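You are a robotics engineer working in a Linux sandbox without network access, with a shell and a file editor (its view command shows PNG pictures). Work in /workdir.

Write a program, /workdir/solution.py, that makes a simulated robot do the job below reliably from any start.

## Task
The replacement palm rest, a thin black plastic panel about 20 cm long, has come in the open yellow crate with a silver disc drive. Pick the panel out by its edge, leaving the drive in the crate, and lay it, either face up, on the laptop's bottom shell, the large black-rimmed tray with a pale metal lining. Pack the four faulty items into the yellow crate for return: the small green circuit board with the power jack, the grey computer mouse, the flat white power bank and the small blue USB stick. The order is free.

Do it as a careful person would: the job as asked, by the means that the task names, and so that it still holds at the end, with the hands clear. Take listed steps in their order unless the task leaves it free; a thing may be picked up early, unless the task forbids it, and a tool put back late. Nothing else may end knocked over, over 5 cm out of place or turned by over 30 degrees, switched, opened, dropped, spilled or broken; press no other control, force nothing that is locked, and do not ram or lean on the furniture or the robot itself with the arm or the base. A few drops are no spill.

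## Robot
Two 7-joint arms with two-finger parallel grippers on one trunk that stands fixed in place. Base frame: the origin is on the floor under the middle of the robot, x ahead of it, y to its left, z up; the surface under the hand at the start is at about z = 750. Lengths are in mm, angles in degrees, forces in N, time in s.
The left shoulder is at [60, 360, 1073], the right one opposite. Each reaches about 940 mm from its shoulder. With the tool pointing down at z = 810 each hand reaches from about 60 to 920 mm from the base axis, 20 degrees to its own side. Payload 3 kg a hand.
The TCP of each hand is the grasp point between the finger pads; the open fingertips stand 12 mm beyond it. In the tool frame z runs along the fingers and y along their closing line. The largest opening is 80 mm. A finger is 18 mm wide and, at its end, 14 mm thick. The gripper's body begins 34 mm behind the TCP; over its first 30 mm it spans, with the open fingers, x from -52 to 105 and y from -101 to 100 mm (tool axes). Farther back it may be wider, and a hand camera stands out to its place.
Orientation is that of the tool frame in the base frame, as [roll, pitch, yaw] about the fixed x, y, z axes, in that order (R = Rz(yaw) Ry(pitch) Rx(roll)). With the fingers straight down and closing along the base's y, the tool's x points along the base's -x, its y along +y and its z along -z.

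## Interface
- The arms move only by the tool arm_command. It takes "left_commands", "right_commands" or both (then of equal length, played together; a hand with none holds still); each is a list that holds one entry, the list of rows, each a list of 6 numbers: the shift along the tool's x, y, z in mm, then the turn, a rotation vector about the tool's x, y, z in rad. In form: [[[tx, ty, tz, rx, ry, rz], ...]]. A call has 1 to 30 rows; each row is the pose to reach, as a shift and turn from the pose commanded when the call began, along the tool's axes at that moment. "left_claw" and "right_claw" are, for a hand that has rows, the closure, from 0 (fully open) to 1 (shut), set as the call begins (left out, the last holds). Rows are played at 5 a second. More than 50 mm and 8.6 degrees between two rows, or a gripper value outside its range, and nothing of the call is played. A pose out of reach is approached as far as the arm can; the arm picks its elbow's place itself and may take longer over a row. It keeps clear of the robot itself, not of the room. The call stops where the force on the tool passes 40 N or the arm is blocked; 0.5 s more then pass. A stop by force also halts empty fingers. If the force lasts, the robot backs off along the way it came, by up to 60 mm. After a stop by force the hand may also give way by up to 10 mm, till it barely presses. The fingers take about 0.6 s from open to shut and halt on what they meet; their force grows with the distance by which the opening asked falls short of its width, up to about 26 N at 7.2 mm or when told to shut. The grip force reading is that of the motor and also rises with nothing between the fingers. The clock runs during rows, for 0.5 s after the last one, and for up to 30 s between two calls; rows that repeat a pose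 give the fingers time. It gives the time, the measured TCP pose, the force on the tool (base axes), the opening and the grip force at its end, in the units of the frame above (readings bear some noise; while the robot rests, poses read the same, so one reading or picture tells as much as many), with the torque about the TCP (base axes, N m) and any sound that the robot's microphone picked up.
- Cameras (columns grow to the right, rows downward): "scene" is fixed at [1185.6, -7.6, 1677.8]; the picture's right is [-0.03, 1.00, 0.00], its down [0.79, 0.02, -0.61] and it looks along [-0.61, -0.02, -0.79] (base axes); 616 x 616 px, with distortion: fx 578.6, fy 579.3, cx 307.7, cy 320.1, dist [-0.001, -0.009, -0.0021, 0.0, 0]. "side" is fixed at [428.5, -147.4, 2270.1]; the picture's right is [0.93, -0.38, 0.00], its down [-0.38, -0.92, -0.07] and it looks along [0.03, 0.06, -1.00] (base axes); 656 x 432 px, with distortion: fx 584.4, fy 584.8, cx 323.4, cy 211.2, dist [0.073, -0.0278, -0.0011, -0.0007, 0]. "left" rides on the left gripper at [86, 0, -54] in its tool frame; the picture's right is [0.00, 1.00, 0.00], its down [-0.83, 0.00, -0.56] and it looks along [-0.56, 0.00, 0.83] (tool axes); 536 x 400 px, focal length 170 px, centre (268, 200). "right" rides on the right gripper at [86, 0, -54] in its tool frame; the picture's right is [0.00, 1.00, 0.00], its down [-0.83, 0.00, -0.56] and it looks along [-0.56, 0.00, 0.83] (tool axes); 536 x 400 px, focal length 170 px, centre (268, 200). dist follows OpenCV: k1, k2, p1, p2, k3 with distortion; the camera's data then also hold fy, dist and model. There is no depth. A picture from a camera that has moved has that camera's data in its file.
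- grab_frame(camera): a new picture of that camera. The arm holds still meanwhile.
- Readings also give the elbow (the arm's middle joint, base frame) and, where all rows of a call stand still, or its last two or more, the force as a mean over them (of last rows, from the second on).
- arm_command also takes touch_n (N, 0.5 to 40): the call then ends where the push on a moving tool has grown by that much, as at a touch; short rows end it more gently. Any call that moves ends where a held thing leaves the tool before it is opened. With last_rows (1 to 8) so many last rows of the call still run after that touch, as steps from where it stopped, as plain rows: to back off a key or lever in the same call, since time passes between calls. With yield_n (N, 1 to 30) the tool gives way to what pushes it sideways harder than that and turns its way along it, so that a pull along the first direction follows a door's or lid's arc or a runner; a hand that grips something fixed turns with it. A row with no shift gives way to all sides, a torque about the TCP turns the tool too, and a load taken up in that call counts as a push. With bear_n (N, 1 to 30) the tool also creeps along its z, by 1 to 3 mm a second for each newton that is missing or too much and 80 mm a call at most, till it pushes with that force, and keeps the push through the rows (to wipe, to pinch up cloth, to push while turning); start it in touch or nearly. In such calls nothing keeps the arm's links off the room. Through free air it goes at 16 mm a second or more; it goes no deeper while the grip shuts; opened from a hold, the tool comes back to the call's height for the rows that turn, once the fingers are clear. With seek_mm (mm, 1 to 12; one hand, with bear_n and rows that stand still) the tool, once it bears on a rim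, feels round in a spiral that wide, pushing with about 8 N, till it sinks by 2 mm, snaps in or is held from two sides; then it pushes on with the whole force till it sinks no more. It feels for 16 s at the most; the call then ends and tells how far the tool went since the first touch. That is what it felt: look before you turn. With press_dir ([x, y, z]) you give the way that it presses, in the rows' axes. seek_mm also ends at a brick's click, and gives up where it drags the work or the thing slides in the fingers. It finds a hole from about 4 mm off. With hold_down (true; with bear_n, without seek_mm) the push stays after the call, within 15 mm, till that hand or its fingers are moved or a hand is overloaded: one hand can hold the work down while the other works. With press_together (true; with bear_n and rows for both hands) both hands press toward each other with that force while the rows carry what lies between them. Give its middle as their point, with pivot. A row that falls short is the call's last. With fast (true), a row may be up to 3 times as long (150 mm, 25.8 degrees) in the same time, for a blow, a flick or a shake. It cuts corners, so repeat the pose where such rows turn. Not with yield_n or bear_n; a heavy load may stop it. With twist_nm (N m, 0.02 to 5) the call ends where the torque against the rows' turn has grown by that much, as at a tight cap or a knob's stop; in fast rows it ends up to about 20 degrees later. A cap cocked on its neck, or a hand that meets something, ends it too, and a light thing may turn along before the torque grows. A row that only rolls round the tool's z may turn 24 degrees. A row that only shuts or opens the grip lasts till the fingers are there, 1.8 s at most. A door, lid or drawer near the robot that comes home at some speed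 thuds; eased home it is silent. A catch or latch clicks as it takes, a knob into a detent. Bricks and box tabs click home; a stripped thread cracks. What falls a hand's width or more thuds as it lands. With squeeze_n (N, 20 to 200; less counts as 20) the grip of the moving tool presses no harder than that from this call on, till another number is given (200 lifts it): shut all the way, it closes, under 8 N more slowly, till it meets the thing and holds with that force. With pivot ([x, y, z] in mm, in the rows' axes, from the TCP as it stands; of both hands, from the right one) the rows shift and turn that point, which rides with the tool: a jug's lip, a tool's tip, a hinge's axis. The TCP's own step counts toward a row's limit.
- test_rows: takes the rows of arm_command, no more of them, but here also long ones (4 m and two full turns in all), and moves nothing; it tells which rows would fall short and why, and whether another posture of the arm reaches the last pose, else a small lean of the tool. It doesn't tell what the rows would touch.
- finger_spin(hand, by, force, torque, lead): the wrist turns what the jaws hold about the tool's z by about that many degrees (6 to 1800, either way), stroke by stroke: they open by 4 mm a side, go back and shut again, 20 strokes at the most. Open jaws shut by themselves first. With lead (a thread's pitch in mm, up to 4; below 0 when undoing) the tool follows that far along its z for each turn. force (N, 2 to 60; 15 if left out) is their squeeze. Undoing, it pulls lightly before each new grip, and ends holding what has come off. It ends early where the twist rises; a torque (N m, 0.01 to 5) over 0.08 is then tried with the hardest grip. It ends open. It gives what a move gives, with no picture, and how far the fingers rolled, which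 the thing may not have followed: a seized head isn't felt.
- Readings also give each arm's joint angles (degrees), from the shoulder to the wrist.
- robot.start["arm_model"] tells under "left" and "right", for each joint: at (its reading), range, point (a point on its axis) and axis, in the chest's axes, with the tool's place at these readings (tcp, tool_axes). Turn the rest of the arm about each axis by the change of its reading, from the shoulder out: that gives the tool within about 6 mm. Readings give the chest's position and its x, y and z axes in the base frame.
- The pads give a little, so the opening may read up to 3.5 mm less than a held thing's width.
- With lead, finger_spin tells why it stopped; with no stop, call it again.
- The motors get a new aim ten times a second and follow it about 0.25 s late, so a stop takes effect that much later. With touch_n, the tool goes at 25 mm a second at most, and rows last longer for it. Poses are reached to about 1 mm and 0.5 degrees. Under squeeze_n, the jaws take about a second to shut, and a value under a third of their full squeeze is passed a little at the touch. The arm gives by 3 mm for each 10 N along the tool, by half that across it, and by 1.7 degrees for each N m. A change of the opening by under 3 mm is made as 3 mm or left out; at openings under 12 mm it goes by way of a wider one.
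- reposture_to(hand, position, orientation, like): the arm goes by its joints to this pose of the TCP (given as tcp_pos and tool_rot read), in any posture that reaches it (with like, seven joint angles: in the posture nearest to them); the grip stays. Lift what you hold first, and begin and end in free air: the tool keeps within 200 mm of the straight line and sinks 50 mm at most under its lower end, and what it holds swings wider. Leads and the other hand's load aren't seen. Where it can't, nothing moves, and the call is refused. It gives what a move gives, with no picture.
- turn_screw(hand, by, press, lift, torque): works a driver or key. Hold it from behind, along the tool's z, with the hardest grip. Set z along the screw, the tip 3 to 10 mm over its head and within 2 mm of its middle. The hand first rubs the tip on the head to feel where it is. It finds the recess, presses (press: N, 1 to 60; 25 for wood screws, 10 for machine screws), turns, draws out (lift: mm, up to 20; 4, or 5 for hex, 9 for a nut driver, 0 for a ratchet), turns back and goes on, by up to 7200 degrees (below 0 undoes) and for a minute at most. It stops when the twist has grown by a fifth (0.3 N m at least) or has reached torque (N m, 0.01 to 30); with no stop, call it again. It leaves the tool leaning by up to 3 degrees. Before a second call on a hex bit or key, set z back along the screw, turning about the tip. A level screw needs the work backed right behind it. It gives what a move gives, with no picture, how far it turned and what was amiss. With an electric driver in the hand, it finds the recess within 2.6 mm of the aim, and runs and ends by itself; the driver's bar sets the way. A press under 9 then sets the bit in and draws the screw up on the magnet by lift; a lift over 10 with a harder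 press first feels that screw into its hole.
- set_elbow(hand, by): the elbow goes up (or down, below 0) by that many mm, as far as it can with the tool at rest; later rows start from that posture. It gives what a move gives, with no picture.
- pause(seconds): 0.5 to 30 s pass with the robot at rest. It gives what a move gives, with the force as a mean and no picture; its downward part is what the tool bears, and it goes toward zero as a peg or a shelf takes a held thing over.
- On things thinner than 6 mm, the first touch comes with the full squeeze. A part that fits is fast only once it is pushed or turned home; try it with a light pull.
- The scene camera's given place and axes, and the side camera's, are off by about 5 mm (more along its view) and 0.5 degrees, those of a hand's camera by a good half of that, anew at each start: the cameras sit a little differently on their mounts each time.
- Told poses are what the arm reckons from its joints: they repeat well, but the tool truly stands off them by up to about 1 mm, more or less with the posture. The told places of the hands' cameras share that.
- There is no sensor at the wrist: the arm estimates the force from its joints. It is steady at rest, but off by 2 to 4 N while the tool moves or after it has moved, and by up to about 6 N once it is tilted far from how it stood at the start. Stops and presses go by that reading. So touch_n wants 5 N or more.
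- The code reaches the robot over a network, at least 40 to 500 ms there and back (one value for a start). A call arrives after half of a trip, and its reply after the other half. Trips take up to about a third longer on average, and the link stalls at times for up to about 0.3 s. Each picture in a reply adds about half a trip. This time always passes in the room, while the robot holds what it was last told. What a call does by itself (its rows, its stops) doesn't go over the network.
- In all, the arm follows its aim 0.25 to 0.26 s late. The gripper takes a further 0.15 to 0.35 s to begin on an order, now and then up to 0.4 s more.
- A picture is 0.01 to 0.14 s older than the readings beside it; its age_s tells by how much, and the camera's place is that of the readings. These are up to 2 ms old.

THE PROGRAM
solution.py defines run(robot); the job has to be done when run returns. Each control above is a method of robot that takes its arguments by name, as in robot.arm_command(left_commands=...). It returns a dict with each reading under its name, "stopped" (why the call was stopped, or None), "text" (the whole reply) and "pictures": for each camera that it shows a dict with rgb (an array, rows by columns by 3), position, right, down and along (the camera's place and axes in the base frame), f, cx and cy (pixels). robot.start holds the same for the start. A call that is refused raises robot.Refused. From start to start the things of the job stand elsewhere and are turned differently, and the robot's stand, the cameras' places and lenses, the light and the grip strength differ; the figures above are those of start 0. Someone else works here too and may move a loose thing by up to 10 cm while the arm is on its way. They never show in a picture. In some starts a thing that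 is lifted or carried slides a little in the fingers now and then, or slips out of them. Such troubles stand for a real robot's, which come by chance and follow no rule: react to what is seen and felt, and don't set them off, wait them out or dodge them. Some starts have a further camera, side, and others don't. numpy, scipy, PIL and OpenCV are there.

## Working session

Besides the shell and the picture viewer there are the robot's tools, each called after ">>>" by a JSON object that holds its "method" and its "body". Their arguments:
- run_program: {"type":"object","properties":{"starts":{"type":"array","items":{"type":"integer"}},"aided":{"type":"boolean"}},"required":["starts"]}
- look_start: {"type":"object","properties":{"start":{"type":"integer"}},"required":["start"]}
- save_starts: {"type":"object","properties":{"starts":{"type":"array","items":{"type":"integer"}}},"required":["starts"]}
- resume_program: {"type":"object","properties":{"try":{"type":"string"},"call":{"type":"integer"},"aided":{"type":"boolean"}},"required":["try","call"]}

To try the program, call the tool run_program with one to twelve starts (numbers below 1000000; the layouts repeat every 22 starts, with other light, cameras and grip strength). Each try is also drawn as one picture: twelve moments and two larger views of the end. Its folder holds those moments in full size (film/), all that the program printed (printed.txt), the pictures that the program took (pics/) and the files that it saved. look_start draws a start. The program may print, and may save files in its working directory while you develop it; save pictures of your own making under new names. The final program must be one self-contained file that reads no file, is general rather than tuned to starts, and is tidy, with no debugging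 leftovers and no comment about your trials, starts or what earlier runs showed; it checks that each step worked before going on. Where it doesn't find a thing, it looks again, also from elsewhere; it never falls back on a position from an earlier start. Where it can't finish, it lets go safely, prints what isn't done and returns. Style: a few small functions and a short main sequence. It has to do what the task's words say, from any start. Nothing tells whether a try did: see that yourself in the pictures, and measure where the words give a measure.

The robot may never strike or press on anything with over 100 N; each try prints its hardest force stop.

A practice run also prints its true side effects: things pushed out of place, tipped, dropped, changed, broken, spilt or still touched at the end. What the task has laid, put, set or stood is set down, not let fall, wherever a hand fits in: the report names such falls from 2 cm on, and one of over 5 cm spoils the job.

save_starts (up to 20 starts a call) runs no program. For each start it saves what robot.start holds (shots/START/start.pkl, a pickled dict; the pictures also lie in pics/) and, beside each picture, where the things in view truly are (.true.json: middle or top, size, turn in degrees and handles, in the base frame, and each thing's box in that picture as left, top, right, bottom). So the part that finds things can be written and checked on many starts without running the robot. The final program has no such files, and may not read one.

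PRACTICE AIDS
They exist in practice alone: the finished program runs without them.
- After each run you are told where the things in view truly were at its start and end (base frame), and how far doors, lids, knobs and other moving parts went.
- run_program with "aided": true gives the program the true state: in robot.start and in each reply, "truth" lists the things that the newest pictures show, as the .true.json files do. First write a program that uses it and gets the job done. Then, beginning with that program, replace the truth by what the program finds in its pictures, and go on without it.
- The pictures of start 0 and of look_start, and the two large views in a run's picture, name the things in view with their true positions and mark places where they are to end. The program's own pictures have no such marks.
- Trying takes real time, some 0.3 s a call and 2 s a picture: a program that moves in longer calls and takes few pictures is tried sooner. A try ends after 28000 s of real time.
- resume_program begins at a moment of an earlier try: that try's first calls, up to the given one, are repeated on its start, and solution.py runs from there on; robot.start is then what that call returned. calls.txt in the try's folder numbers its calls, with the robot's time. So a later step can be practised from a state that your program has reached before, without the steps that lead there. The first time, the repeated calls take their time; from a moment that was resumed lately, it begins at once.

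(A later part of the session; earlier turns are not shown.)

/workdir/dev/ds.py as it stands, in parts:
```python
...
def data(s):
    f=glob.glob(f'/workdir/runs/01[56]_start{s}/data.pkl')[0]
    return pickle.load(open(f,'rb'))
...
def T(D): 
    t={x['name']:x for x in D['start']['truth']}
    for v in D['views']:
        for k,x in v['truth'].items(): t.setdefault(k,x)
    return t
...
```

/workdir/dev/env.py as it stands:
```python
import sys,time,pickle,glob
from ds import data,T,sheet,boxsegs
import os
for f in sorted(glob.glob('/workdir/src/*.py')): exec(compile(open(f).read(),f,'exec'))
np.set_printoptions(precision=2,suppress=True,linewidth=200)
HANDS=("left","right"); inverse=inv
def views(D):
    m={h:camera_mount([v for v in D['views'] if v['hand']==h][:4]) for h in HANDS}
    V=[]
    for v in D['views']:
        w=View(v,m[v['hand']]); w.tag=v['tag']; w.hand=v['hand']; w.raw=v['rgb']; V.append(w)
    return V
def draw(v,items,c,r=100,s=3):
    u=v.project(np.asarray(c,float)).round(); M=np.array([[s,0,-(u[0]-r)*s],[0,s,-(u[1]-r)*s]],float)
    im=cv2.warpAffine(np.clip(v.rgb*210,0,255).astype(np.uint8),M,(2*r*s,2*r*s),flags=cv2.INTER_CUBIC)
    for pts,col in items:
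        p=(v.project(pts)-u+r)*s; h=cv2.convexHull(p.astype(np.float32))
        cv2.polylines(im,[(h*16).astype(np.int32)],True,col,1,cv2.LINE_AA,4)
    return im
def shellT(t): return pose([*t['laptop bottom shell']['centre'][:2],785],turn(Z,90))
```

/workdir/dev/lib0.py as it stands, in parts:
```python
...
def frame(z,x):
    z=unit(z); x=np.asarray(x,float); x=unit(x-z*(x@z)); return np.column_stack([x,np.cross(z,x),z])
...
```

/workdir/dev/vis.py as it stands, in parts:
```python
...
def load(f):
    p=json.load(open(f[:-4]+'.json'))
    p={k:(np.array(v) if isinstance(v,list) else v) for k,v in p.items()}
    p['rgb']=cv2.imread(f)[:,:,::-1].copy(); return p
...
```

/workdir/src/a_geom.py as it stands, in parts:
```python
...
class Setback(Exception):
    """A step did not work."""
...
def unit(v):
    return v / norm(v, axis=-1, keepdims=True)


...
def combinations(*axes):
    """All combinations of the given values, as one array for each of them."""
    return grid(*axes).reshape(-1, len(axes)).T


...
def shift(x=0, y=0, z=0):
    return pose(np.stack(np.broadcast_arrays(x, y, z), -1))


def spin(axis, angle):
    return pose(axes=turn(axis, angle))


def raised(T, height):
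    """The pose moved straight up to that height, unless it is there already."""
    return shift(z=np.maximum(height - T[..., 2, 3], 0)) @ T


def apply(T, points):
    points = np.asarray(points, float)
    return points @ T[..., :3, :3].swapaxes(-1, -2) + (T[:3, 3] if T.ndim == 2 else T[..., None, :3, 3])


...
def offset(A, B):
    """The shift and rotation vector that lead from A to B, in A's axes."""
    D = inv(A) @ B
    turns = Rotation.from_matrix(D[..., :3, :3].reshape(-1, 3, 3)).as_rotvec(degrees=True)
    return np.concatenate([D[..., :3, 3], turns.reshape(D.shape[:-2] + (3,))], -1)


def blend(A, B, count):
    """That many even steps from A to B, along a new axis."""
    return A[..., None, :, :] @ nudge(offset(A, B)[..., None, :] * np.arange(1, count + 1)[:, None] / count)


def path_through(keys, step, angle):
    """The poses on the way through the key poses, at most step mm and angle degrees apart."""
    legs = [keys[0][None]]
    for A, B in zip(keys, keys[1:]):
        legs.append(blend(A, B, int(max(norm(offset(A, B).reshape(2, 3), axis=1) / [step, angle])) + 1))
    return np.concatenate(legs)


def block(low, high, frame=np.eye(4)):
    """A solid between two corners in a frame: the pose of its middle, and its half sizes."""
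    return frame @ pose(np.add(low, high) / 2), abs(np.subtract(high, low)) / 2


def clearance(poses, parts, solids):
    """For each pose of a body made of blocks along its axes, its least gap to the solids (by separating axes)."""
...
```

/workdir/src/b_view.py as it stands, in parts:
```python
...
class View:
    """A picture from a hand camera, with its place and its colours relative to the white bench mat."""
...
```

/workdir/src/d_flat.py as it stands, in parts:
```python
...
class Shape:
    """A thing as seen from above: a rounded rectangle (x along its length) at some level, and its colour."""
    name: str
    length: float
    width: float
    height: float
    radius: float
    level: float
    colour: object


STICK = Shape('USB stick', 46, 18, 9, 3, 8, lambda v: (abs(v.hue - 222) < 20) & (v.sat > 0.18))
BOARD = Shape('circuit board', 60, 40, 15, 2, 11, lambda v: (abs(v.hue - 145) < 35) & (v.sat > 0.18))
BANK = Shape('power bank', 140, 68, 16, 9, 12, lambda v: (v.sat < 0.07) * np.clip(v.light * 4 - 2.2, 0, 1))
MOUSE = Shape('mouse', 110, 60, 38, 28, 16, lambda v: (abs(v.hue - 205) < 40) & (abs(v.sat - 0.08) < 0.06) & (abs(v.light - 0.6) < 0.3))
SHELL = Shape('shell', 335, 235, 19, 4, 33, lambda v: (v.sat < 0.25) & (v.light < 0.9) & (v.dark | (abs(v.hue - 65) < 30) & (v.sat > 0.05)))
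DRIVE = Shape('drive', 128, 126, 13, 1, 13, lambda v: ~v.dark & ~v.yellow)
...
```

View /workdir/v/o.png

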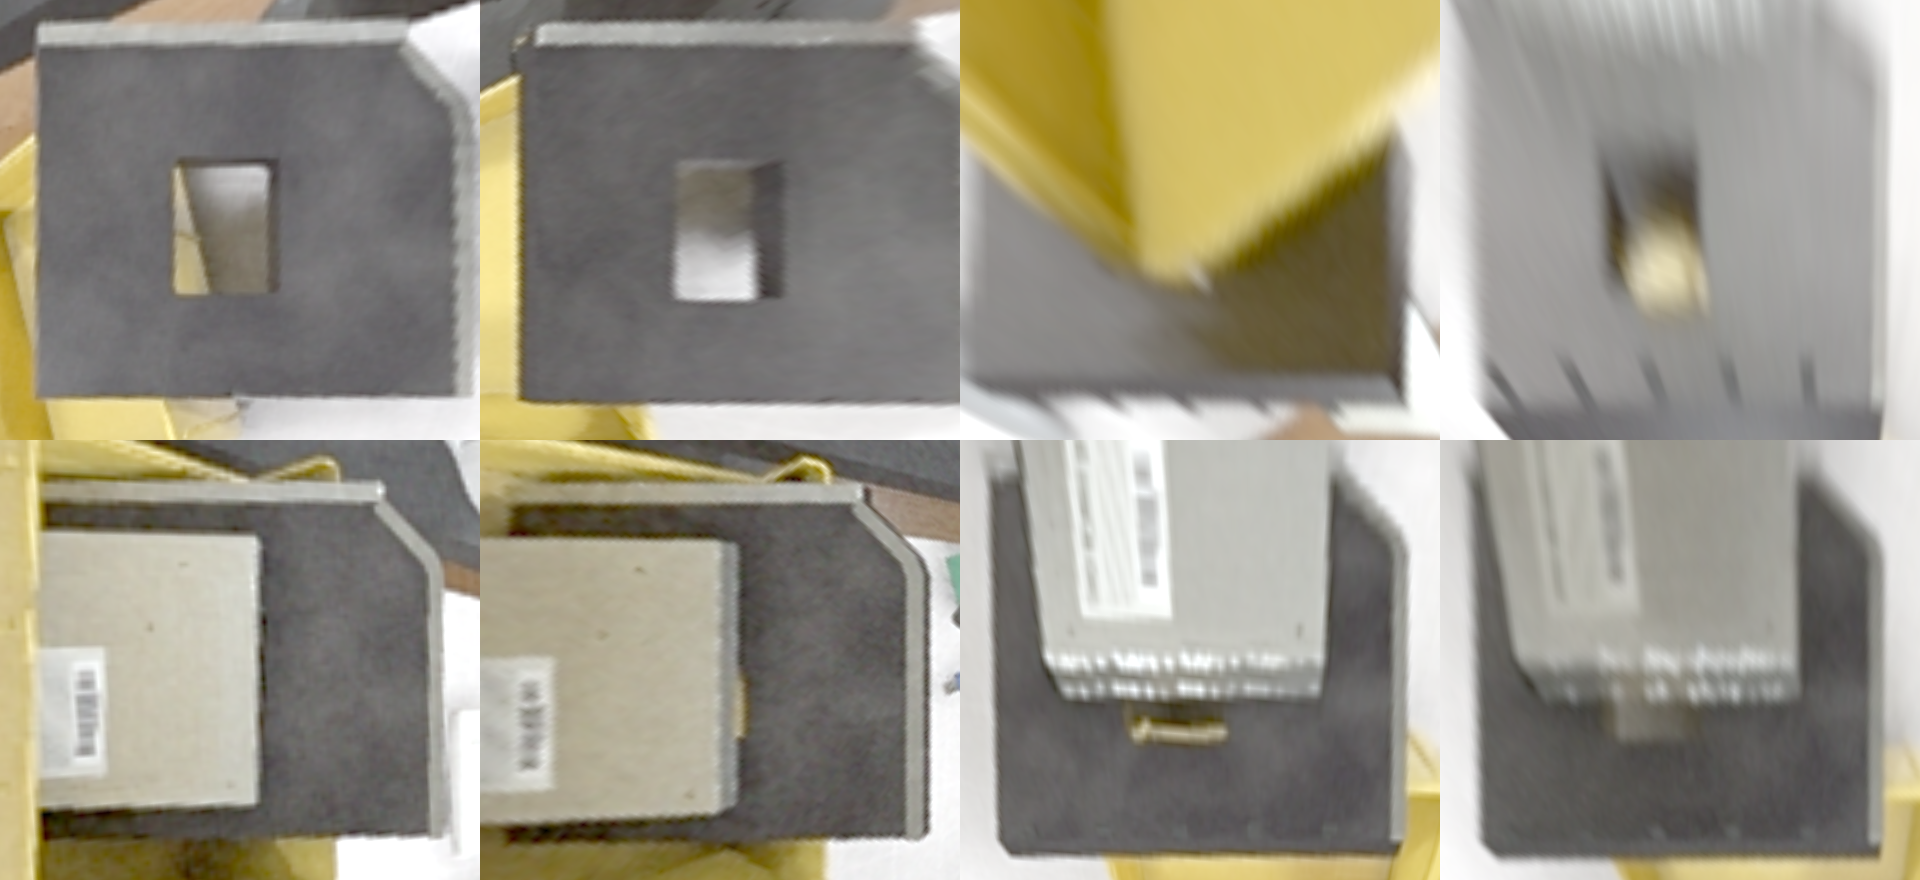

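```bash
cd /workdir && cat > src/e_arm.py <<'E'

# ---------------------------------------------------------------- the arms

DOWN = spin(Y, 180)  # fingers down, closing along y, the camera toward -x
BENCH = block([-400, -1500, 600], [1500, 1500, TABLE])
LINK = [block([-55] * 3, [55] * 3)]
HIGH = 1120.0


def hand(opening):
    """The gripper, its camera and the wrist as blocks in the tool's frame."""
    parts = [block([-22, -102, -60], [22, 102, -34]), block([-31, -102, -100], [31, 102, -50]), block([-45, -45, -290], [45, 45, -105]),
             block([-52, -20, -87], [0, 20, -45]), block([75, -20, -100], [110, 20, -50]),
             block([0, -15, -105], [52, 15, -83]), block([52, -15, -105], [75, 15, -75])]
    for side in (-1, 1):
        parts += [block([-9, side * opening / 2, -8], [9, side * (opening / 2 + 15), 12]),
                  block([-10, side * (opening / 2 + 4), -34], [10, side * (opening / 2 + 27), -8])]
    return parts


class Chain:
    """The kinematics of one arm."""

    def __init__(self, start, name):
        model, chest = start['arm_model'][name], pose(start['chest position'], np.transpose(start['chest axes']))
        self.zero, (self.low, self.high) = np.array(model['at']), np.transpose(model['range'])
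        self.points, self.axes = apply(chest, model['point']), unit(model['axis'] @ chest[:3, :3].T)
        self.tool = chest @ pose(model['tcp'], np.transpose(model['tool_axes']))
        side = np.sign(self.points[0, 1])
        self.robot = [block([-230, -40, 700], [-150, 50, 2000]), block([-80, -side * 230, 700], [180, -side * 500, 1450]),
                      block([180, -side * 430, 1100], [450, -side * 700, 1500])]
        self.pedestal = block([-40, side * 260, 700], [160, side * 460, 1150])

    def forward(self, joints):
        """The tool's pose, and a point on each joint's axis and that axis."""
        links = pose(self.points) @ spin(self.axes, joints - self.zero) @ pose(-self.points)
        for j in range(1, 7):
            links[..., j, :, :] = links[..., j - 1, :, :] @ links[..., j, :, :]
        points, axes = ((links[..., :3, :3] @ vectors[..., None])[..., 0] for vectors in (self.points, self.axes))
        return links[..., 6, :, :] @ self.tool, points + links[..., :3, 3], axes

    def step(self, joints, target, pull=0):
        """The least change of the joints toward a pose, with a pull away from their limits where the pose leaves it free."""
        tool, points, axes = self.forward(joints)
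        turns = np.cross(tool[..., :3, :3], target[..., :3, :3], axis=-2).sum(-1) / 2
        error = np.degrees(np.concatenate([(target - tool)[..., :3, 3] / 300, turns], -1))[..., None]
        slopes = np.concatenate([np.cross(axes, tool[..., None, :3, 3] - points) / 300, axes], -1)
        jacobian = slopes.swapaxes(-1, -2)
        drift = -pull * ((2 * joints - self.high - self.low) / (self.high - self.low))[..., None] ** 3
        change = drift + slopes @ np.linalg.solve(jacobian @ slopes + 1e-3 * np.eye(6), error - jacobian @ drift)
        return np.clip(joints + change[..., 0].clip(-30, 30), self.low, self.high)

    def postures(self, targets):
        """For each pose, several attempts at joint angles that reach it."""
        joints = self.zero + np.random.default_rng(0).uniform(-1, 1, (12, 7)) * [50, 30, 50, 15, 130, 60, 150]
        joints = joints.clip(self.low, self.high)
        for target in np.moveaxis(blend(self.forward(joints)[0], targets[:, None], 14), 2, 0):
            joints = self.step(joints + 0 * target[..., 0, :1], target, 8)
        return self.step(self.step(joints, targets[:, None]), targets[:, None])

    def strain(self, joints, paths, solids):
        """How awkward it is to follow each path from its joint angles, infinite if it can't be done; and the last angles."""
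        track = []
        for target in paths.swapaxes(0, 1):
            joints = self.step(self.step(joints, target), target)
            track.append(joints)
        track = np.stack(track, 1)
        tools, points, _ = self.forward(track)
        margin = np.minimum(track - self.low - [0, 0, 0, 15, 0, 35, 0], self.high - track).min((1, 2))
        able = (margin > 8) & (abs(tools - paths)[..., :3, :].max((1, 2, 3)) < 1)
        elbow, wrist = points[able, ::2, 3], points[able, ::2, 4]
        links = pose(np.stack([wrist, 0.75 * wrist + 0.25 * elbow, 0.5 * (wrist + elbow), elbow], -2))
        room = np.full(len(paths), -1.0)
        room[able] = np.minimum.reduce([clearance(links, LINK, solids + self.robot).min((1, 2)),
                                        clearance(links[:, :, 0], LINK, [self.pedestal]).min(1),
                                        clearance(tools[able, ::2], hand(80), self.robot + [self.pedestal]).min(1)])
        travel = abs(np.diff(track, axis=1)).max(2)
        cost = 0.5 * (28 - margin).clip(0) + 0.3 * (50 - room) + 0.02 * travel.sum(1) + (travel - 14).clip(0).sum(1)
        return np.where(room > 10, cost + 0.03 * (1250 - points[:, :, 3, 2].min(1)).clip(0), np.inf), joints


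class Arm:
    """One arm of the robot, with its gripper and its camera."""

    def __init__(self, robot, name):
        self.robot, self.name, self.state = robot, name, robot.start
        self.chain, self.side, self.mount = Chain(robot.start, name), 1 if name == 'left' else -1, np.zeros(6)

    def reading(self, key):
        return np.array(self.state[f'{self.name}_{key}'])

    @property
    def pose(self):
        return pose(self.reading('tcp_pos'), Rotation.from_euler('xyz', self.reading('tool_rot'), degrees=True).as_matrix())

    def command(self, poses, **options):
        rows = offset(self.pose, poses) * np.repeat([1, np.radians(1)], 3)
        self.state = self.robot.arm_command(**{f'{self.name}_commands': [rows.tolist()]}, **options)

    def follow(self, keys, step=35, angle=7, **options):
        """Move through the poses; it is a setback to be stopped or to fall short."""
        path = path_through([self.pose, *keys], step, angle)[1:]
        for poses in np.array_split(path, 1 + len(path) // 25):
            self.command(poses, **options)
            if self.state['stopped']:
                raise Setback(f"the {self.name} arm was stopped: {self.state['stopped']}")
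            if np.any(abs(offset(self.pose, poses[-1])) > [8, 8, 8, 4, 4, 4]):
                raise Setback(f'the {self.name} arm fell short')

    def feel(self, keys):
        """Move gently through the poses until the hand touches something; tells whether it did."""
        try:
            self.follow(keys, 8, 3, touch_n=6)
        except Setback:
            if 'touch' not in (self.state['stopped'] or ''):
                raise
        return bool(self.state['stopped'])

    def grip(self, opening):
        """Open or shut the fingers to that width; gives the width that they come to."""
        self.command(np.array([self.pose] * 6), **{f'{self.name}_claw': 1 - min(opening, 80) / 80})
        return float(self.reading('gripper_width'))

    def rise(self, height):
        if self.pose[2, 3] < height - 3:
            self.follow([raised(self.pose, height)])

    def ratings(self, paths, solids):
        """For each path: the cost of the arm's best way to it and along it, and the posture to take, if it needs a new one."""
        count, joints = len(paths), self.reading('joint angles')
        top = raised(self.pose, paths[:, 0, 2, 3])
        ways = np.concatenate([blend(self.pose, top, 8), blend(top, paths[:, 0], 24)], 1)
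        detour, arrivals = self.chain.strain(np.tile(joints, (count, 1)), ways, [])
        postures = np.concatenate([arrivals[:, None], self.chain.postures(paths[:, 0])], 1)
        cost = np.c_[0.3 * detour, 8 + 0.03 * abs(postures[:, 1:] - joints).max(2)]
        able = np.isfinite(cost) & (abs(self.chain.forward(postures)[0] - paths[:, :1]).max((2, 3)) < 1)
        cost[~able] = np.inf
        cost[able] += self.chain.strain(postures[able], paths[np.nonzero(able)[0]], solids)[0]
        return [(row.min(), options[row.argmin()] if row.argmin() else None) for row, options in zip(cost, postures)]

    def travel(self, target, posture):
        """Go high over the bench to a pose: straight, or by way of a new posture."""
        self.rise(target[2, 3] if posture is None else max(target[2, 3], HIGH))
        if posture is not None:
            high = raised(target, HIGH)
            angles = Rotation.from_matrix(high[:3, :3]).as_euler('xyz', degrees=True)
            self.state = self.robot.reposture_to(hand=self.name, position=high[:3, 3].tolist(), orientation=angles.tolist(), like=posture.tolist())
        self.follow([target])

    def park(self):
        rest = shift(330, self.side * 560, 1150) @ DOWN
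        if norm(offset(self.pose, rest)) > 10:
            self.travel(rest, self.ratings(rest[None, None], [])[0][1])

    def picture(self):
        return self.robot.grab_frame(camera=self.name)['pictures'][self.name]

    def view(self):
        return View(self.picture(), self.mount)


def evened(paths):
    """Paths of different lengths as one array, each held at its end."""
    length = max(map(len, paths))
    return np.array([path[np.arange(length).clip(0, len(path) - 1)] for path in paths])


def best_ways(arms, paths, costs, solids):
    """The paths that one of the arms can follow, as (cost, number of the path, arm, posture), the best first."""
    ways, order = [], [n for n in np.argsort(costs) if np.isfinite(costs[n])]
    while order and not (ways and min(way[0] for way in ways) < costs[order[0]] + 8):
        batch, order = order[:24], order[24:]
        for arm in arms:
            ratings = arm.ratings(evened([paths[n] for n in batch]), solids)
            ways += [(costs[n] + cost, n, arm, posture) for n, (cost, posture) in zip(batch, ratings) if np.isfinite(cost)]
    return sorted(ways, key=lambda way: way[0])


def approach(arms, paths, costs, solids):
    """Bring an arm to the beginning of the best path that it can follow; gives the arm and the number of the path."""
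    for _, n, arm, posture in best_ways(arms, paths, costs, solids)[:6]:
        arm.other.park()
        try:
            arm.travel(paths[n][0], arm.ratings(paths[n][None], solids)[0][1])
        except arm.robot.Refused:
            continue
        if np.isfinite(arm.chain.strain(arm.reading('joint angles')[None], paths[n][None], solids)[0][0]):
            return arm, n
    raise Setback('no arm can get there')


def viewpoints(target, distance, elevation, azimuth):
    """Tool poses whose camera looks at the target from that distance, that far down and in that direction."""
    aim = pose(target) @ spin(Z, azimuth) @ spin(Y, np.asarray(elevation) - 56.0) @ DOWN
    return aim @ pose(-distance * np.array([-0.56, 0, 0.83]) - [86, 0, -54])


def aim(arm, target, distance, elevation, azimuth):
    """Point the arm's camera at the target, as nearly in the given way as the arm can."""
    more, aside = combinations([0, -10, 8], [0, -20, 20, -45, 45])
    poses = raised(viewpoints(target, distance, elevation + more, azimuth + aside), 990)
    approach([arm], poses[:, None], 0.6 * abs(more) + 0.4 * abs(aside), [BENCH])
E
cat > src/f_panel.py <<'E'

# ---------------------------------------------------------------- what is known of the bench

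CRATE_INSIDE = 70.5
CRATE_WALLS = [([CRATE_INSIDE, -CRATE_Y, 0], [CRATE_X, CRATE_Y, CRATE_RIM]), ([-CRATE_INSIDE, -CRATE_Y, 0], [-CRATE_X, CRATE_Y, CRATE_RIM]),
               ([-CRATE_X, 109, 0], [CRATE_X, CRATE_Y, CRATE_RIM]), ([-CRATE_X, -CRATE_Y, 0], [CRATE_X, -113, CRATE_FRONT + 8])]
PANEL = [block([-PANEL_X, -PANEL_Y, 0], [PANEL_X, 70, PANEL_THICK]), block([-46, 70, 0], [PANEL_X, PANEL_Y, PANEL_THICK]),
         block([-67, 70, 0], [-46, 86, PANEL_THICK])]


@dataclass
class Scene:
    """Where things were last seen: flat things by their shape, and the packed ones as solids in the crate's frame."""
    crate: np.ndarray = None
    panel: np.ndarray = None
    places: dict = field(default_factory=dict)
    packed: dict = field(default_factory=dict)

    def walls(self):
        return [block(low, high, self.crate) for low, high in CRATE_WALLS]

    def solids(self, but=None):
        return [BENCH, *self.walls(), *(shape.solid(T) for shape, T in self.places.items() if shape is not but)]


# ---------------------------------------------------------------- the panel

# A frame on each edge of the panel, x pointing out and z out of the lipped face; then the same from the plain face.
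EDGES = spin(Z, 90.0 * np.arange(4)) @ shift([PANEL_X, PANEL_Y] * 2)
EDGES = np.concatenate([EDGES, EDGES @ shift(z=PANEL_THICK) @ spin(X, 180)])
# Across the crate, height and tilt of the panel's lower edge, as the drive is eased down the far wall to the floor.
RAMP = np.array([(59, 150, 0), (59, 120, 8), (59, 100, 14), (58, 86, 20), (54, 60, 33), (49, 35, 46), (42, 10, 56), (0, 7, 70), (-40, 7, 80), (-40, 150, 80)])
PANEL_OPENING = 32


def ramp(crate, edge, wall, keys=RAMP):
    return crate @ spin(Z, wall) @ shift(keys[:, 0], 0, keys[:, 1]) @ spin(Y, keys[:, 2]) @ inv(EDGES[edge])


def panel_routes(crate, panel):
    """Ways to take the panel away and leave the drive: the edge that is to be lowest, the panel's key poses, a cost."""
    edges = inv(crate) @ panel @ EDGES
    upward = np.nonzero(edges[:, 2, 2] > 0)[0]
    if abs(panel[2, 2]) > 0.9:
        routes = []
        for edge, wall, lift in itertools.product([e for e in upward if e not in (1, 2)], (0, 180), (22, 70, 120)):
            keys, lifted = ramp(crate, edge, wall), shift(z=lift) @ panel
            swing = norm(offset(panel, keys[0])[3:])
            routes.append((edge, [panel, lifted, raised(keys[0], lifted[2, 3]), *keys], 0.08 * lift + 0.03 * swing + 3 * (edge % 2 == 0)))
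        return routes
    edge = upward[edges[upward, 2, 3].argmin()]
    foot, wall = edges[edge, :3, 3], 180 * (edges[edge, 0, 0] < 0)
    if abs(foot[0]) < CRATE_X and abs(foot[1]) < CRATE_Y:
        behind = RAMP[RAMP[:, 0] < max(foot[0] * np.cos(np.radians(wall)) - 15, -30)][-3:]
        return [(edge, [panel, shift(z=3) @ panel, *ramp(crate, edge, wall, behind)], 0)]
    slope = -(crate @ edges[edge])[:3, 0]
    return [(edge, [panel, pose(10 * unit(slope + Z)) @ panel, pose(160 / slope[2] * slope) @ panel], 0)]


def panel_grips(edge):
    """Pinches on the edge opposite to the given one, as tool poses in the panel's frame, and their costs."""
    along, angle, depth, roll = combinations(np.arange(-80, 81, 16), np.arange(-60, 61, 10), [12, 20], [-90, 90])
    grips = EDGES[(edge + 2) % 4] @ shift(-depth, along, PANEL_THICK / 2) @ spin(Z, angle) @ spin(Y, -90) @ spin(Z, 90 + roll)
    pads = apply(grips, [[-8, 0, -2], [8, 0, -2], [0, 0, 10]])[..., :2].astype(np.float32)
    inside = np.array([[cv2.pointPolygonTest(np.float32(PANEL_OUTLINE), point, True) for point in pad] for pad in pads]).min(1)
    good = (inside > 3) & (clearance(grips, hand(PANEL_OPENING), PANEL) > 5)
    return grips[good], (0.06 * abs(along) + 0.08 * abs(angle) + 0.5 * (12 - inside).clip(0))[good]


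def panel_paths(scene):
    """Tool paths that come down beside the panel, pinch it and take it away, with their costs, grips and routes."""
    paths, costs, plans = [], [], []
    for edge, keys, cost in panel_routes(scene.crate, scene.panel):
        grips, extra = panel_grips(edge)
        pinches, route = scene.panel @ grips, path_through(keys, 25, 8)
        near = pinches @ shift(z=-45)
        inward = np.concatenate([blend(raised(near, HIGH), near, 8), blend(near, pinches, 3)], 1)
        outward = route[None] @ grips[:, None]
        room = np.minimum(clearance(inward, hand(PANEL_OPENING), scene.solids()).min(1),
                          clearance(outward, hand(PANEL_THICK), scene.solids(but=DRIVE)).min(1))
        for n in np.nonzero(room > 2)[0]:
            paths.append(np.concatenate([raised(near[n], HIGH)[None], inward[n], outward[n]]))
            costs.append(cost + extra[n] + 1.5 * (12 - min(room[n], 12)))
            plans.append((grips[n], keys, edge, room[n]))
    return paths, costs, plans
E
python - <<'E'
import re
p='/workdir/src/d_flat.py'; s=open(p).read()
s=s.replace('''    colour: object

''','''    colour: object
    plug: float = 0

    def solid(self, place):
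        reach = self.length / 2 + self.plug
        return block([-reach, -self.width / 2, 0], [reach, self.width / 2, self.height], place)

''')
s=s.replace("(v.sat > 0.18))\nBOARD","(v.sat > 0.18), plug=12)\nBOARD").replace("Shape('shell', 335, 235, 19,","Shape('shell', 335, 235, 35,")
open(p,'w').write(s)
E
cat > dev/off.py <<'E'
from env import *
F=pickle.load(open('/workdir/dev/fits.pkl','rb'))
NAMES={STICK:'usb stick',BOARD:'power jack board',BANK:'power bank',MOUSE:'computer mouse',SHELL:'laptop bottom shell'}
def tpose(sh,o): return shift(*o['centre'][:2],o['foot_top_z'][0] if sh is not SHELL else 750)@spin(Z,o['yaw']+(90. if sh in(BANK,MOUSE) else 0.))
class Fake:
    def __init__(s,start): s.start=start
def setup(s):
    D=data(s); t=T(D); sc=Scene(*F[s])
    for sh,n in NAMES.items(): sc.places[sh]=tpose(sh,t[n])
    if t['disc drive']['tilt']<5: sc.places[DRIVE]=tpose(DRIVE,t['disc drive'])
    r=Fake(D['start']); return t,sc,[Arm(r,h) for h in HANDS]
E
cat > dev/t12.py <<'E'
from off import *
for s in (map(int,sys.argv[1:]) if sys.argv[1:] else range(44,66)):
    t,sc,arms=setup(s); t0=time.time(); paths,costs,plans=panel_paths(sc); t1=time.time()
    W=best_ways(arms,paths,costs,sc.solids())
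    o='%2d n%3d best %.1f ways %3d t %.1f %.1f'%(s%22,len(paths),min(costs,default=-1),len(W),t1-t0,time.time()-t1)
    if W:
        c,n,arm,q=W[0]; g,keys,e,room=plans[n]
        plug=np.array(t['soldering iron plug']['centre']); pl=[block(plug-[30,30,60],plug+[30,30,65])]
        o+=' | %.1f/%.1f %s edge %d lift %d room %.0f grip %s %s cam %d plug %.0f q %s'%(c,costs[n],arm.name,e,keys[1][2,3]-keys[0][2,3],room,g[:2,3].round(),g[:2,2].round(1),np.sign(g[2,1]),clearance(paths[n],hand(32),pl).min(),None if q is None else q.round())
    print(o,flush=True)
E
cd dev && python t12.py
```

```text
 0 n  0 best -1.0 ways   0 t 0.2 0.0
 1 n  0 best -1.0 ways   0 t 0.0 0.0
 2 n  0 best -1.0 ways   0 t 0.3 0.0
 3 n  0 best -1.0 ways   0 t 0.2 0.0
 4 n  0 best -1.0 ways   0 t 0.2 0.0
 5 n  0 best -1.0 ways   0 t 0.2 0.0
 6 n  0 best -1.0 ways   0 t 0.3 0.0
 7 n  0 best -1.0 ways   0 t 0.2 0.0
 8 n  0 best -1.0 ways   0 t 0.2 0.0
 9 n  0 best -1.0 ways   0 t 0.2 0.0
10 n  0 best -1.0 ways   0 t 0.0 0.0
11 n  0 best -1.0 ways   0 t 0.0 0.0
12 n  0 best -1.0 ways   0 t 0.0 0.0
13 n  0 best -1.0 ways   0 t 0.2 0.0
14 n  0 best -1.0 ways   0 t 0.2 0.0
15 n  0 best -1.0 ways   0 t 0.0 0.0
16 n  0 best -1.0 ways   0 t 0.0 0.0
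17 n  0 best -1.0 ways   0 t 0.2 0.0
18 n  0 best -1.0 ways   0 t 0.2 0.0
19 n  0 best -1.0 ways   0 t 0.0 0.0
20 n  0 best -1.0 ways   0 t 0.2 0.0
21 n  0 best -1.0 ways   0 t 0.2 0.0
```

```bash
cd /workdir && sed -i 's/spin(Z, 90 + roll)/spin(Z, roll)/' src/f_panel.py && cd dev && python t12.py
```

```text
 0 n186 best 14.9 ways   7 t 2.5 2.0 | 34.1/18.3 left edge 3 lift 120 room 10 grip [-48.  81.] [ 0.2 -1. ] cam -1 plug 50 q None
 1 n108 best 2.2 ways  11 t 0.1 0.2 | 10.4/4.1 right edge 1 lift 9 room 11 grip [ 32. -81.] [-0.2  1. ] cam 1 plug 50 q None
 2 n734 best 3.6 ways  18 t 2.4 1.9 | 18.0/9.8 left edge 3 lift 22 room 13 grip [32. 89.] [-0.5 -0.9] cam -1 plug 50 q None
 3 n1009 best 4.3 ways   1 t 2.5 6.3 | 23.8/18.7 right edge 0 lift 22 room 8 grip [-76.  64.] [ 1. -0.] cam -1 plug 50 q None
 4 n758 best 9.2 ways  16 t 2.6 8.3 | 36.0/26.3 right edge 0 lift 22 room 4 grip [-76.  64.] [ 0.9 -0.3] cam -1 plug 50 q None
 5 n828 best 8.2 ways  31 t 2.3 4.1 | 26.1/9.0 left edge 3 lift 70 room 12 grip [-16.  81.] [-0.2 -1. ] cam -1 plug 50 q None
 6 n170 best 24.6 ways   0 t 2.6 2.3
 7 n1018 best 8.2 ways 128 t 2.1 11.5 | 36.1/25.8 right edge 0 lift 22 room 4 grip [-76.  64.] [ 0.9 -0.3] cam -1 plug 50 q None
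 8 n982 best 5.1 ways  28 t 2.5 1.2 | 18.7/8.0 left edge 3 lift 22 room 12 grip [16. 89.] [-0.3 -0.9] cam -1 plug 50 q None
 9 n798 best 8.2 ways   4 t 2.4 9.5 | 45.2/13.5 left edge 3 lift 70 room 15 grip [ 0. 89.] [ 0.5 -0.9] cam -1 plug 50 q None
10 n202 best 0.0 ways  31 t 0.1 0.2 | 1.2/0.0 left edge 2 lift 9 room 16 grip [68.  0.] [-1.  0.] cam -1 plug 50 q None
11 n173 best 0.0 ways  36 t 0.1 0.3 | 1.9/0.0 right edge 3 lift 3 room 22 grip [ 0. 81.] [-0. -1.] cam -1 plug 50 q None
12 n173 best 0.0 ways  42 t 0.1 0.3 | 1.5/0.0 right edge 3 lift 3 room 33 grip [ 0. 81.] [-0. -1.] cam -1 plug 50 q None
13 n104 best 24.4 ways   0 t 2.3 1.2
14 n676 best 2.8 ways  13 t 2.3 1.6 | 18.7/10.0 left edge 3 lift 22 room 14 grip [32. 89.] [-0.5 -0.9] cam -1 plug 50 q None
15 n144 best 3.1 ways  24 t 0.1 0.2 | 4.6/3.1 left edge 2 lift 9 room 12 grip [68. 48.] [-1.  0.] cam -1 plug 50 q None
16 n118 best 5.1 ways  30 t 0.1 0.2 | 6.4/5.1 left edge 2 lift 9 room 9 grip [76.  0.] [-1.  0.] cam -1 plug 50 q None
17 n120 best 20.7 ways   0 t 2.4 1.4
18 n176 best 24.3 ways   0 t 2.6 2.3
19 n194 best 1.0 ways  27 t 0.1 0.2 | 2.5/1.0 right edge 2 lift 9 room 17 grip [76.  0.] [-1.  0.] cam 1 plug 50 q None
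20 n979 best 8.2 ways  21 t 2.3 10.9 | 34.2/21.0 left edge 0 lift 22 room 7 grip [-76.  64.] [1.  0.2] cam 1 plug 50 q None
21 n875 best 1.8 ways  33 t 2.4 0.3 | 10.7/1.8 right edge 3 lift 22 room 13 grip [ 0. 81.] [-0. -1.] cam -1 plug 50 q None
```

```bash
cd /workdir && python - <<'E'
p='/workdir/src/f_panel.py'; s=open(p).read()
i=s.index('def panel_grips')
s=s[:i]+'''def panel_grips():
    """Pinches all round the panel's edge, as tool poses in its frame, and their costs."""
    edge, along, angle, depth, roll = combinations(range(4), np.arange(-90, 91, 15), np.arange(-60, 61, 10), [11, 20], [-90, 90])
    grips = EDGES[edge.astype(int)] @ shift(-depth, along, PANEL_THICK / 2) @ spin(Z, angle) @ spin(Y, -90) @ spin(Z, roll)
    pads = np.float32(apply(grips, [[-8, 0, -2], [8, 0, -2], [0, 0, 10]])[..., :2])
    inside = np.array([[cv2.pointPolygonTest(np.float32(PANEL_OUTLINE), point, True) for point in pad] for pad in pads]).min(1)
    good = (inside > 3) & (clearance(grips, hand(PANEL_OPENING), PANEL) > 5)
    return grips[good], (0.06 * abs(along) + 0.08 * abs(angle) + 0.5 * (12 - inside).clip(0))[good]


def panel_paths(scene):
    """Tool paths that come down beside the panel, pinch it and take it away, with their costs, grips and routes."""
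    grips, grip_costs = panel_grips()
    near = scene.panel @ grips @ shift(z=-40)
    inward = np.concatenate([raised(near, HIGH)[:, None], blend(raised(near, HIGH), near, 8), blend(near, scene.panel @ grips, 3)], 1)
    way_in = clearance(inward, hand(PANEL_OPENING - 4), scene.solids()).min(1)
    paths, costs, plans = [], [], []
    for keys, cost in panel_routes(scene.crate, scene.panel):
        outward, room = path_through(keys, 25, 8)[None] @ grips[:, None], way_in.copy()
        for poses in outward.swapaxes(0, 1)[::-1]:
            free = room > 2
            room[free] = np.minimum(room[free], clearance(poses[free], hand(PANEL_THICK), scene.solids(but=DRIVE)))
        for n in np.nonzero(room > 2)[0]:
            paths.append(np.concatenate([inward[n], outward[n]]))
            costs.append(cost + grip_costs[n] + 1.5 * (10 - min(room[n], 10)))
            plans.append((grips[n], keys, room[n]))
    return paths, costs, plans
'''
s=s.replace("routes.append((edge, [","routes.append(([").replace("return [(edge, [panel","return [([panel").replace("the edge that is to be lowest, the panel's key poses, a cost","each as the panel's key poses and a cost")
open(p,'w').write(s)
p='/workdir/dev/t12.py'; s=open(p).read()
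s=s.replace("g,keys,e,room=plans[n]","g,keys,room=plans[n]; e=(keys[-1]@EDGES[:4])[:,2,3].argmin()")
open(p,'w').write(s)
E
cd dev && python t12.py
```

```text
 0 n374 best 14.1 ways   9 t 1.4 2.2 | 32.8/17.7 left edge 3 lift 120 room 8 grip [-45.  81.] [ 0.2 -1. ] cam -1 plug 50 q None
 1 n142 best 1.5 ways  12 t 0.3 0.2 | 8.5/3.5 right edge 1 lift 9 room 11 grip [ 45. -81.] [-0.2  1. ] cam 1 plug 50 q None
 2 n1054 best 2.6 ways  24 t 1.9 2.3 | 18.6/10.2 left edge 3 lift 22 room 14 grip [30. 90.] [-0.5 -0.9] cam -1 plug 50 q None
 3 n1526 best 4.3 ways  22 t 2.3 8.6 | 24.3/18.9 right edge 0 lift 22 room 5 grip [-78.  60.] [ 1. -0.] cam -1 plug 50 q None
 4 n998 best 8.5 ways   7 t 2.0 12.2 | 42.4/22.1 left edge 0 lift 22 room 3 grip [-78.  60.] [ 1. -0.] cam 1 plug 50 q [ 74. -23.  19. 157. -84.  86.  45.]
 5 n1422 best 8.1 ways  45 t 1.9 6.0 | 25.9/11.7 left edge 3 lift 22 room 16 grip [75. 81.] [ 0.2 -1. ] cam -1 plug 50 q None
 6 n333 best 17.6 ways   0 t 1.3 4.1
 7 n1476 best 8.2 ways 154 t 1.9 17.2 | 35.5/20.4 left edge 0 lift 22 room 4 grip [-78.  60.] [1.  0.2] cam 1 plug 50 q [ 74. -14.  28. 147. -70. 101.  46.]
 8 n1555 best 5.5 ways  42 t 2.1 2.1 | 19.3/8.4 left edge 3 lift 22 room 12 grip [15. 90.] [-0.3 -0.9] cam -1 plug 50 q None
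 9 n1249 best 8.2 ways   6 t 1.9 14.1 | 39.8/12.4 left edge 3 lift 70 room 13 grip [-30.  81.] [ 0.5 -0.9] cam -1 plug 50 q None
10 n390 best 0.0 ways  30 t 0.3 0.2 | 1.2/0.0 left edge 2 lift 9 room 16 grip [68.  0.] [-1.  0.] cam -1 plug 50 q None
11 n254 best 0.0 ways  38 t 0.3 0.3 | 1.9/0.0 right edge 3 lift 3 room 22 grip [ 0. 81.] [-0. -1.] cam -1 plug 50 q None
12 n294 best 0.0 ways  42 t 0.3 0.2 | 1.5/0.0 right edge 3 lift 3 room 33 grip [ 0. 81.] [-0. -1.] cam -1 plug 50 q None
13 n231 best 21.2 ways   0 t 1.0 2.5
14 n740 best 2.8 ways  17 t 1.5 2.2 | 19.2/10.3 left edge 3 lift 22 room 15 grip [30. 90.] [-0.5 -0.9] cam -1 plug 50 q None
15 n284 best 0.9 ways  34 t 0.3 0.3 | 4.0/2.4 left edge 2 lift 9 room 9 grip [78.  0.] [-1.  0.] cam -1 plug 50 q None
16 n178 best 1.5 ways  30 t 0.3 0.2 | 2.9/1.5 left edge 2 lift 9 room 10 grip [78.  0.] [-1.  0.] cam -1 plug 50 q None
17 n246 best 17.3 ways   0 t 1.1 2.8
18 n330 best 18.1 ways   0 t 1.2 4.2
19 n300 best 1.5 ways  27 t 0.3 0.2 | 3.0/1.5 right edge 2 lift 9 room 18 grip [78.  0.] [-1.  0.] cam 1 plug 50 q None
20 n1404 best 8.2 ways  11 t 1.9 15.5 | 32.1/20.6 left edge 0 lift 22 room 4 grip [-78.  60.] [1.  0.2] cam 1 plug 50 q None
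21 n1251 best 1.8 ways  33 t 2.1 0.3 | 9.9/1.8 right edge 3 lift 22 room 13 grip [ 0. 81.] [-0. -1.] cam -1 plug 50 q None
```

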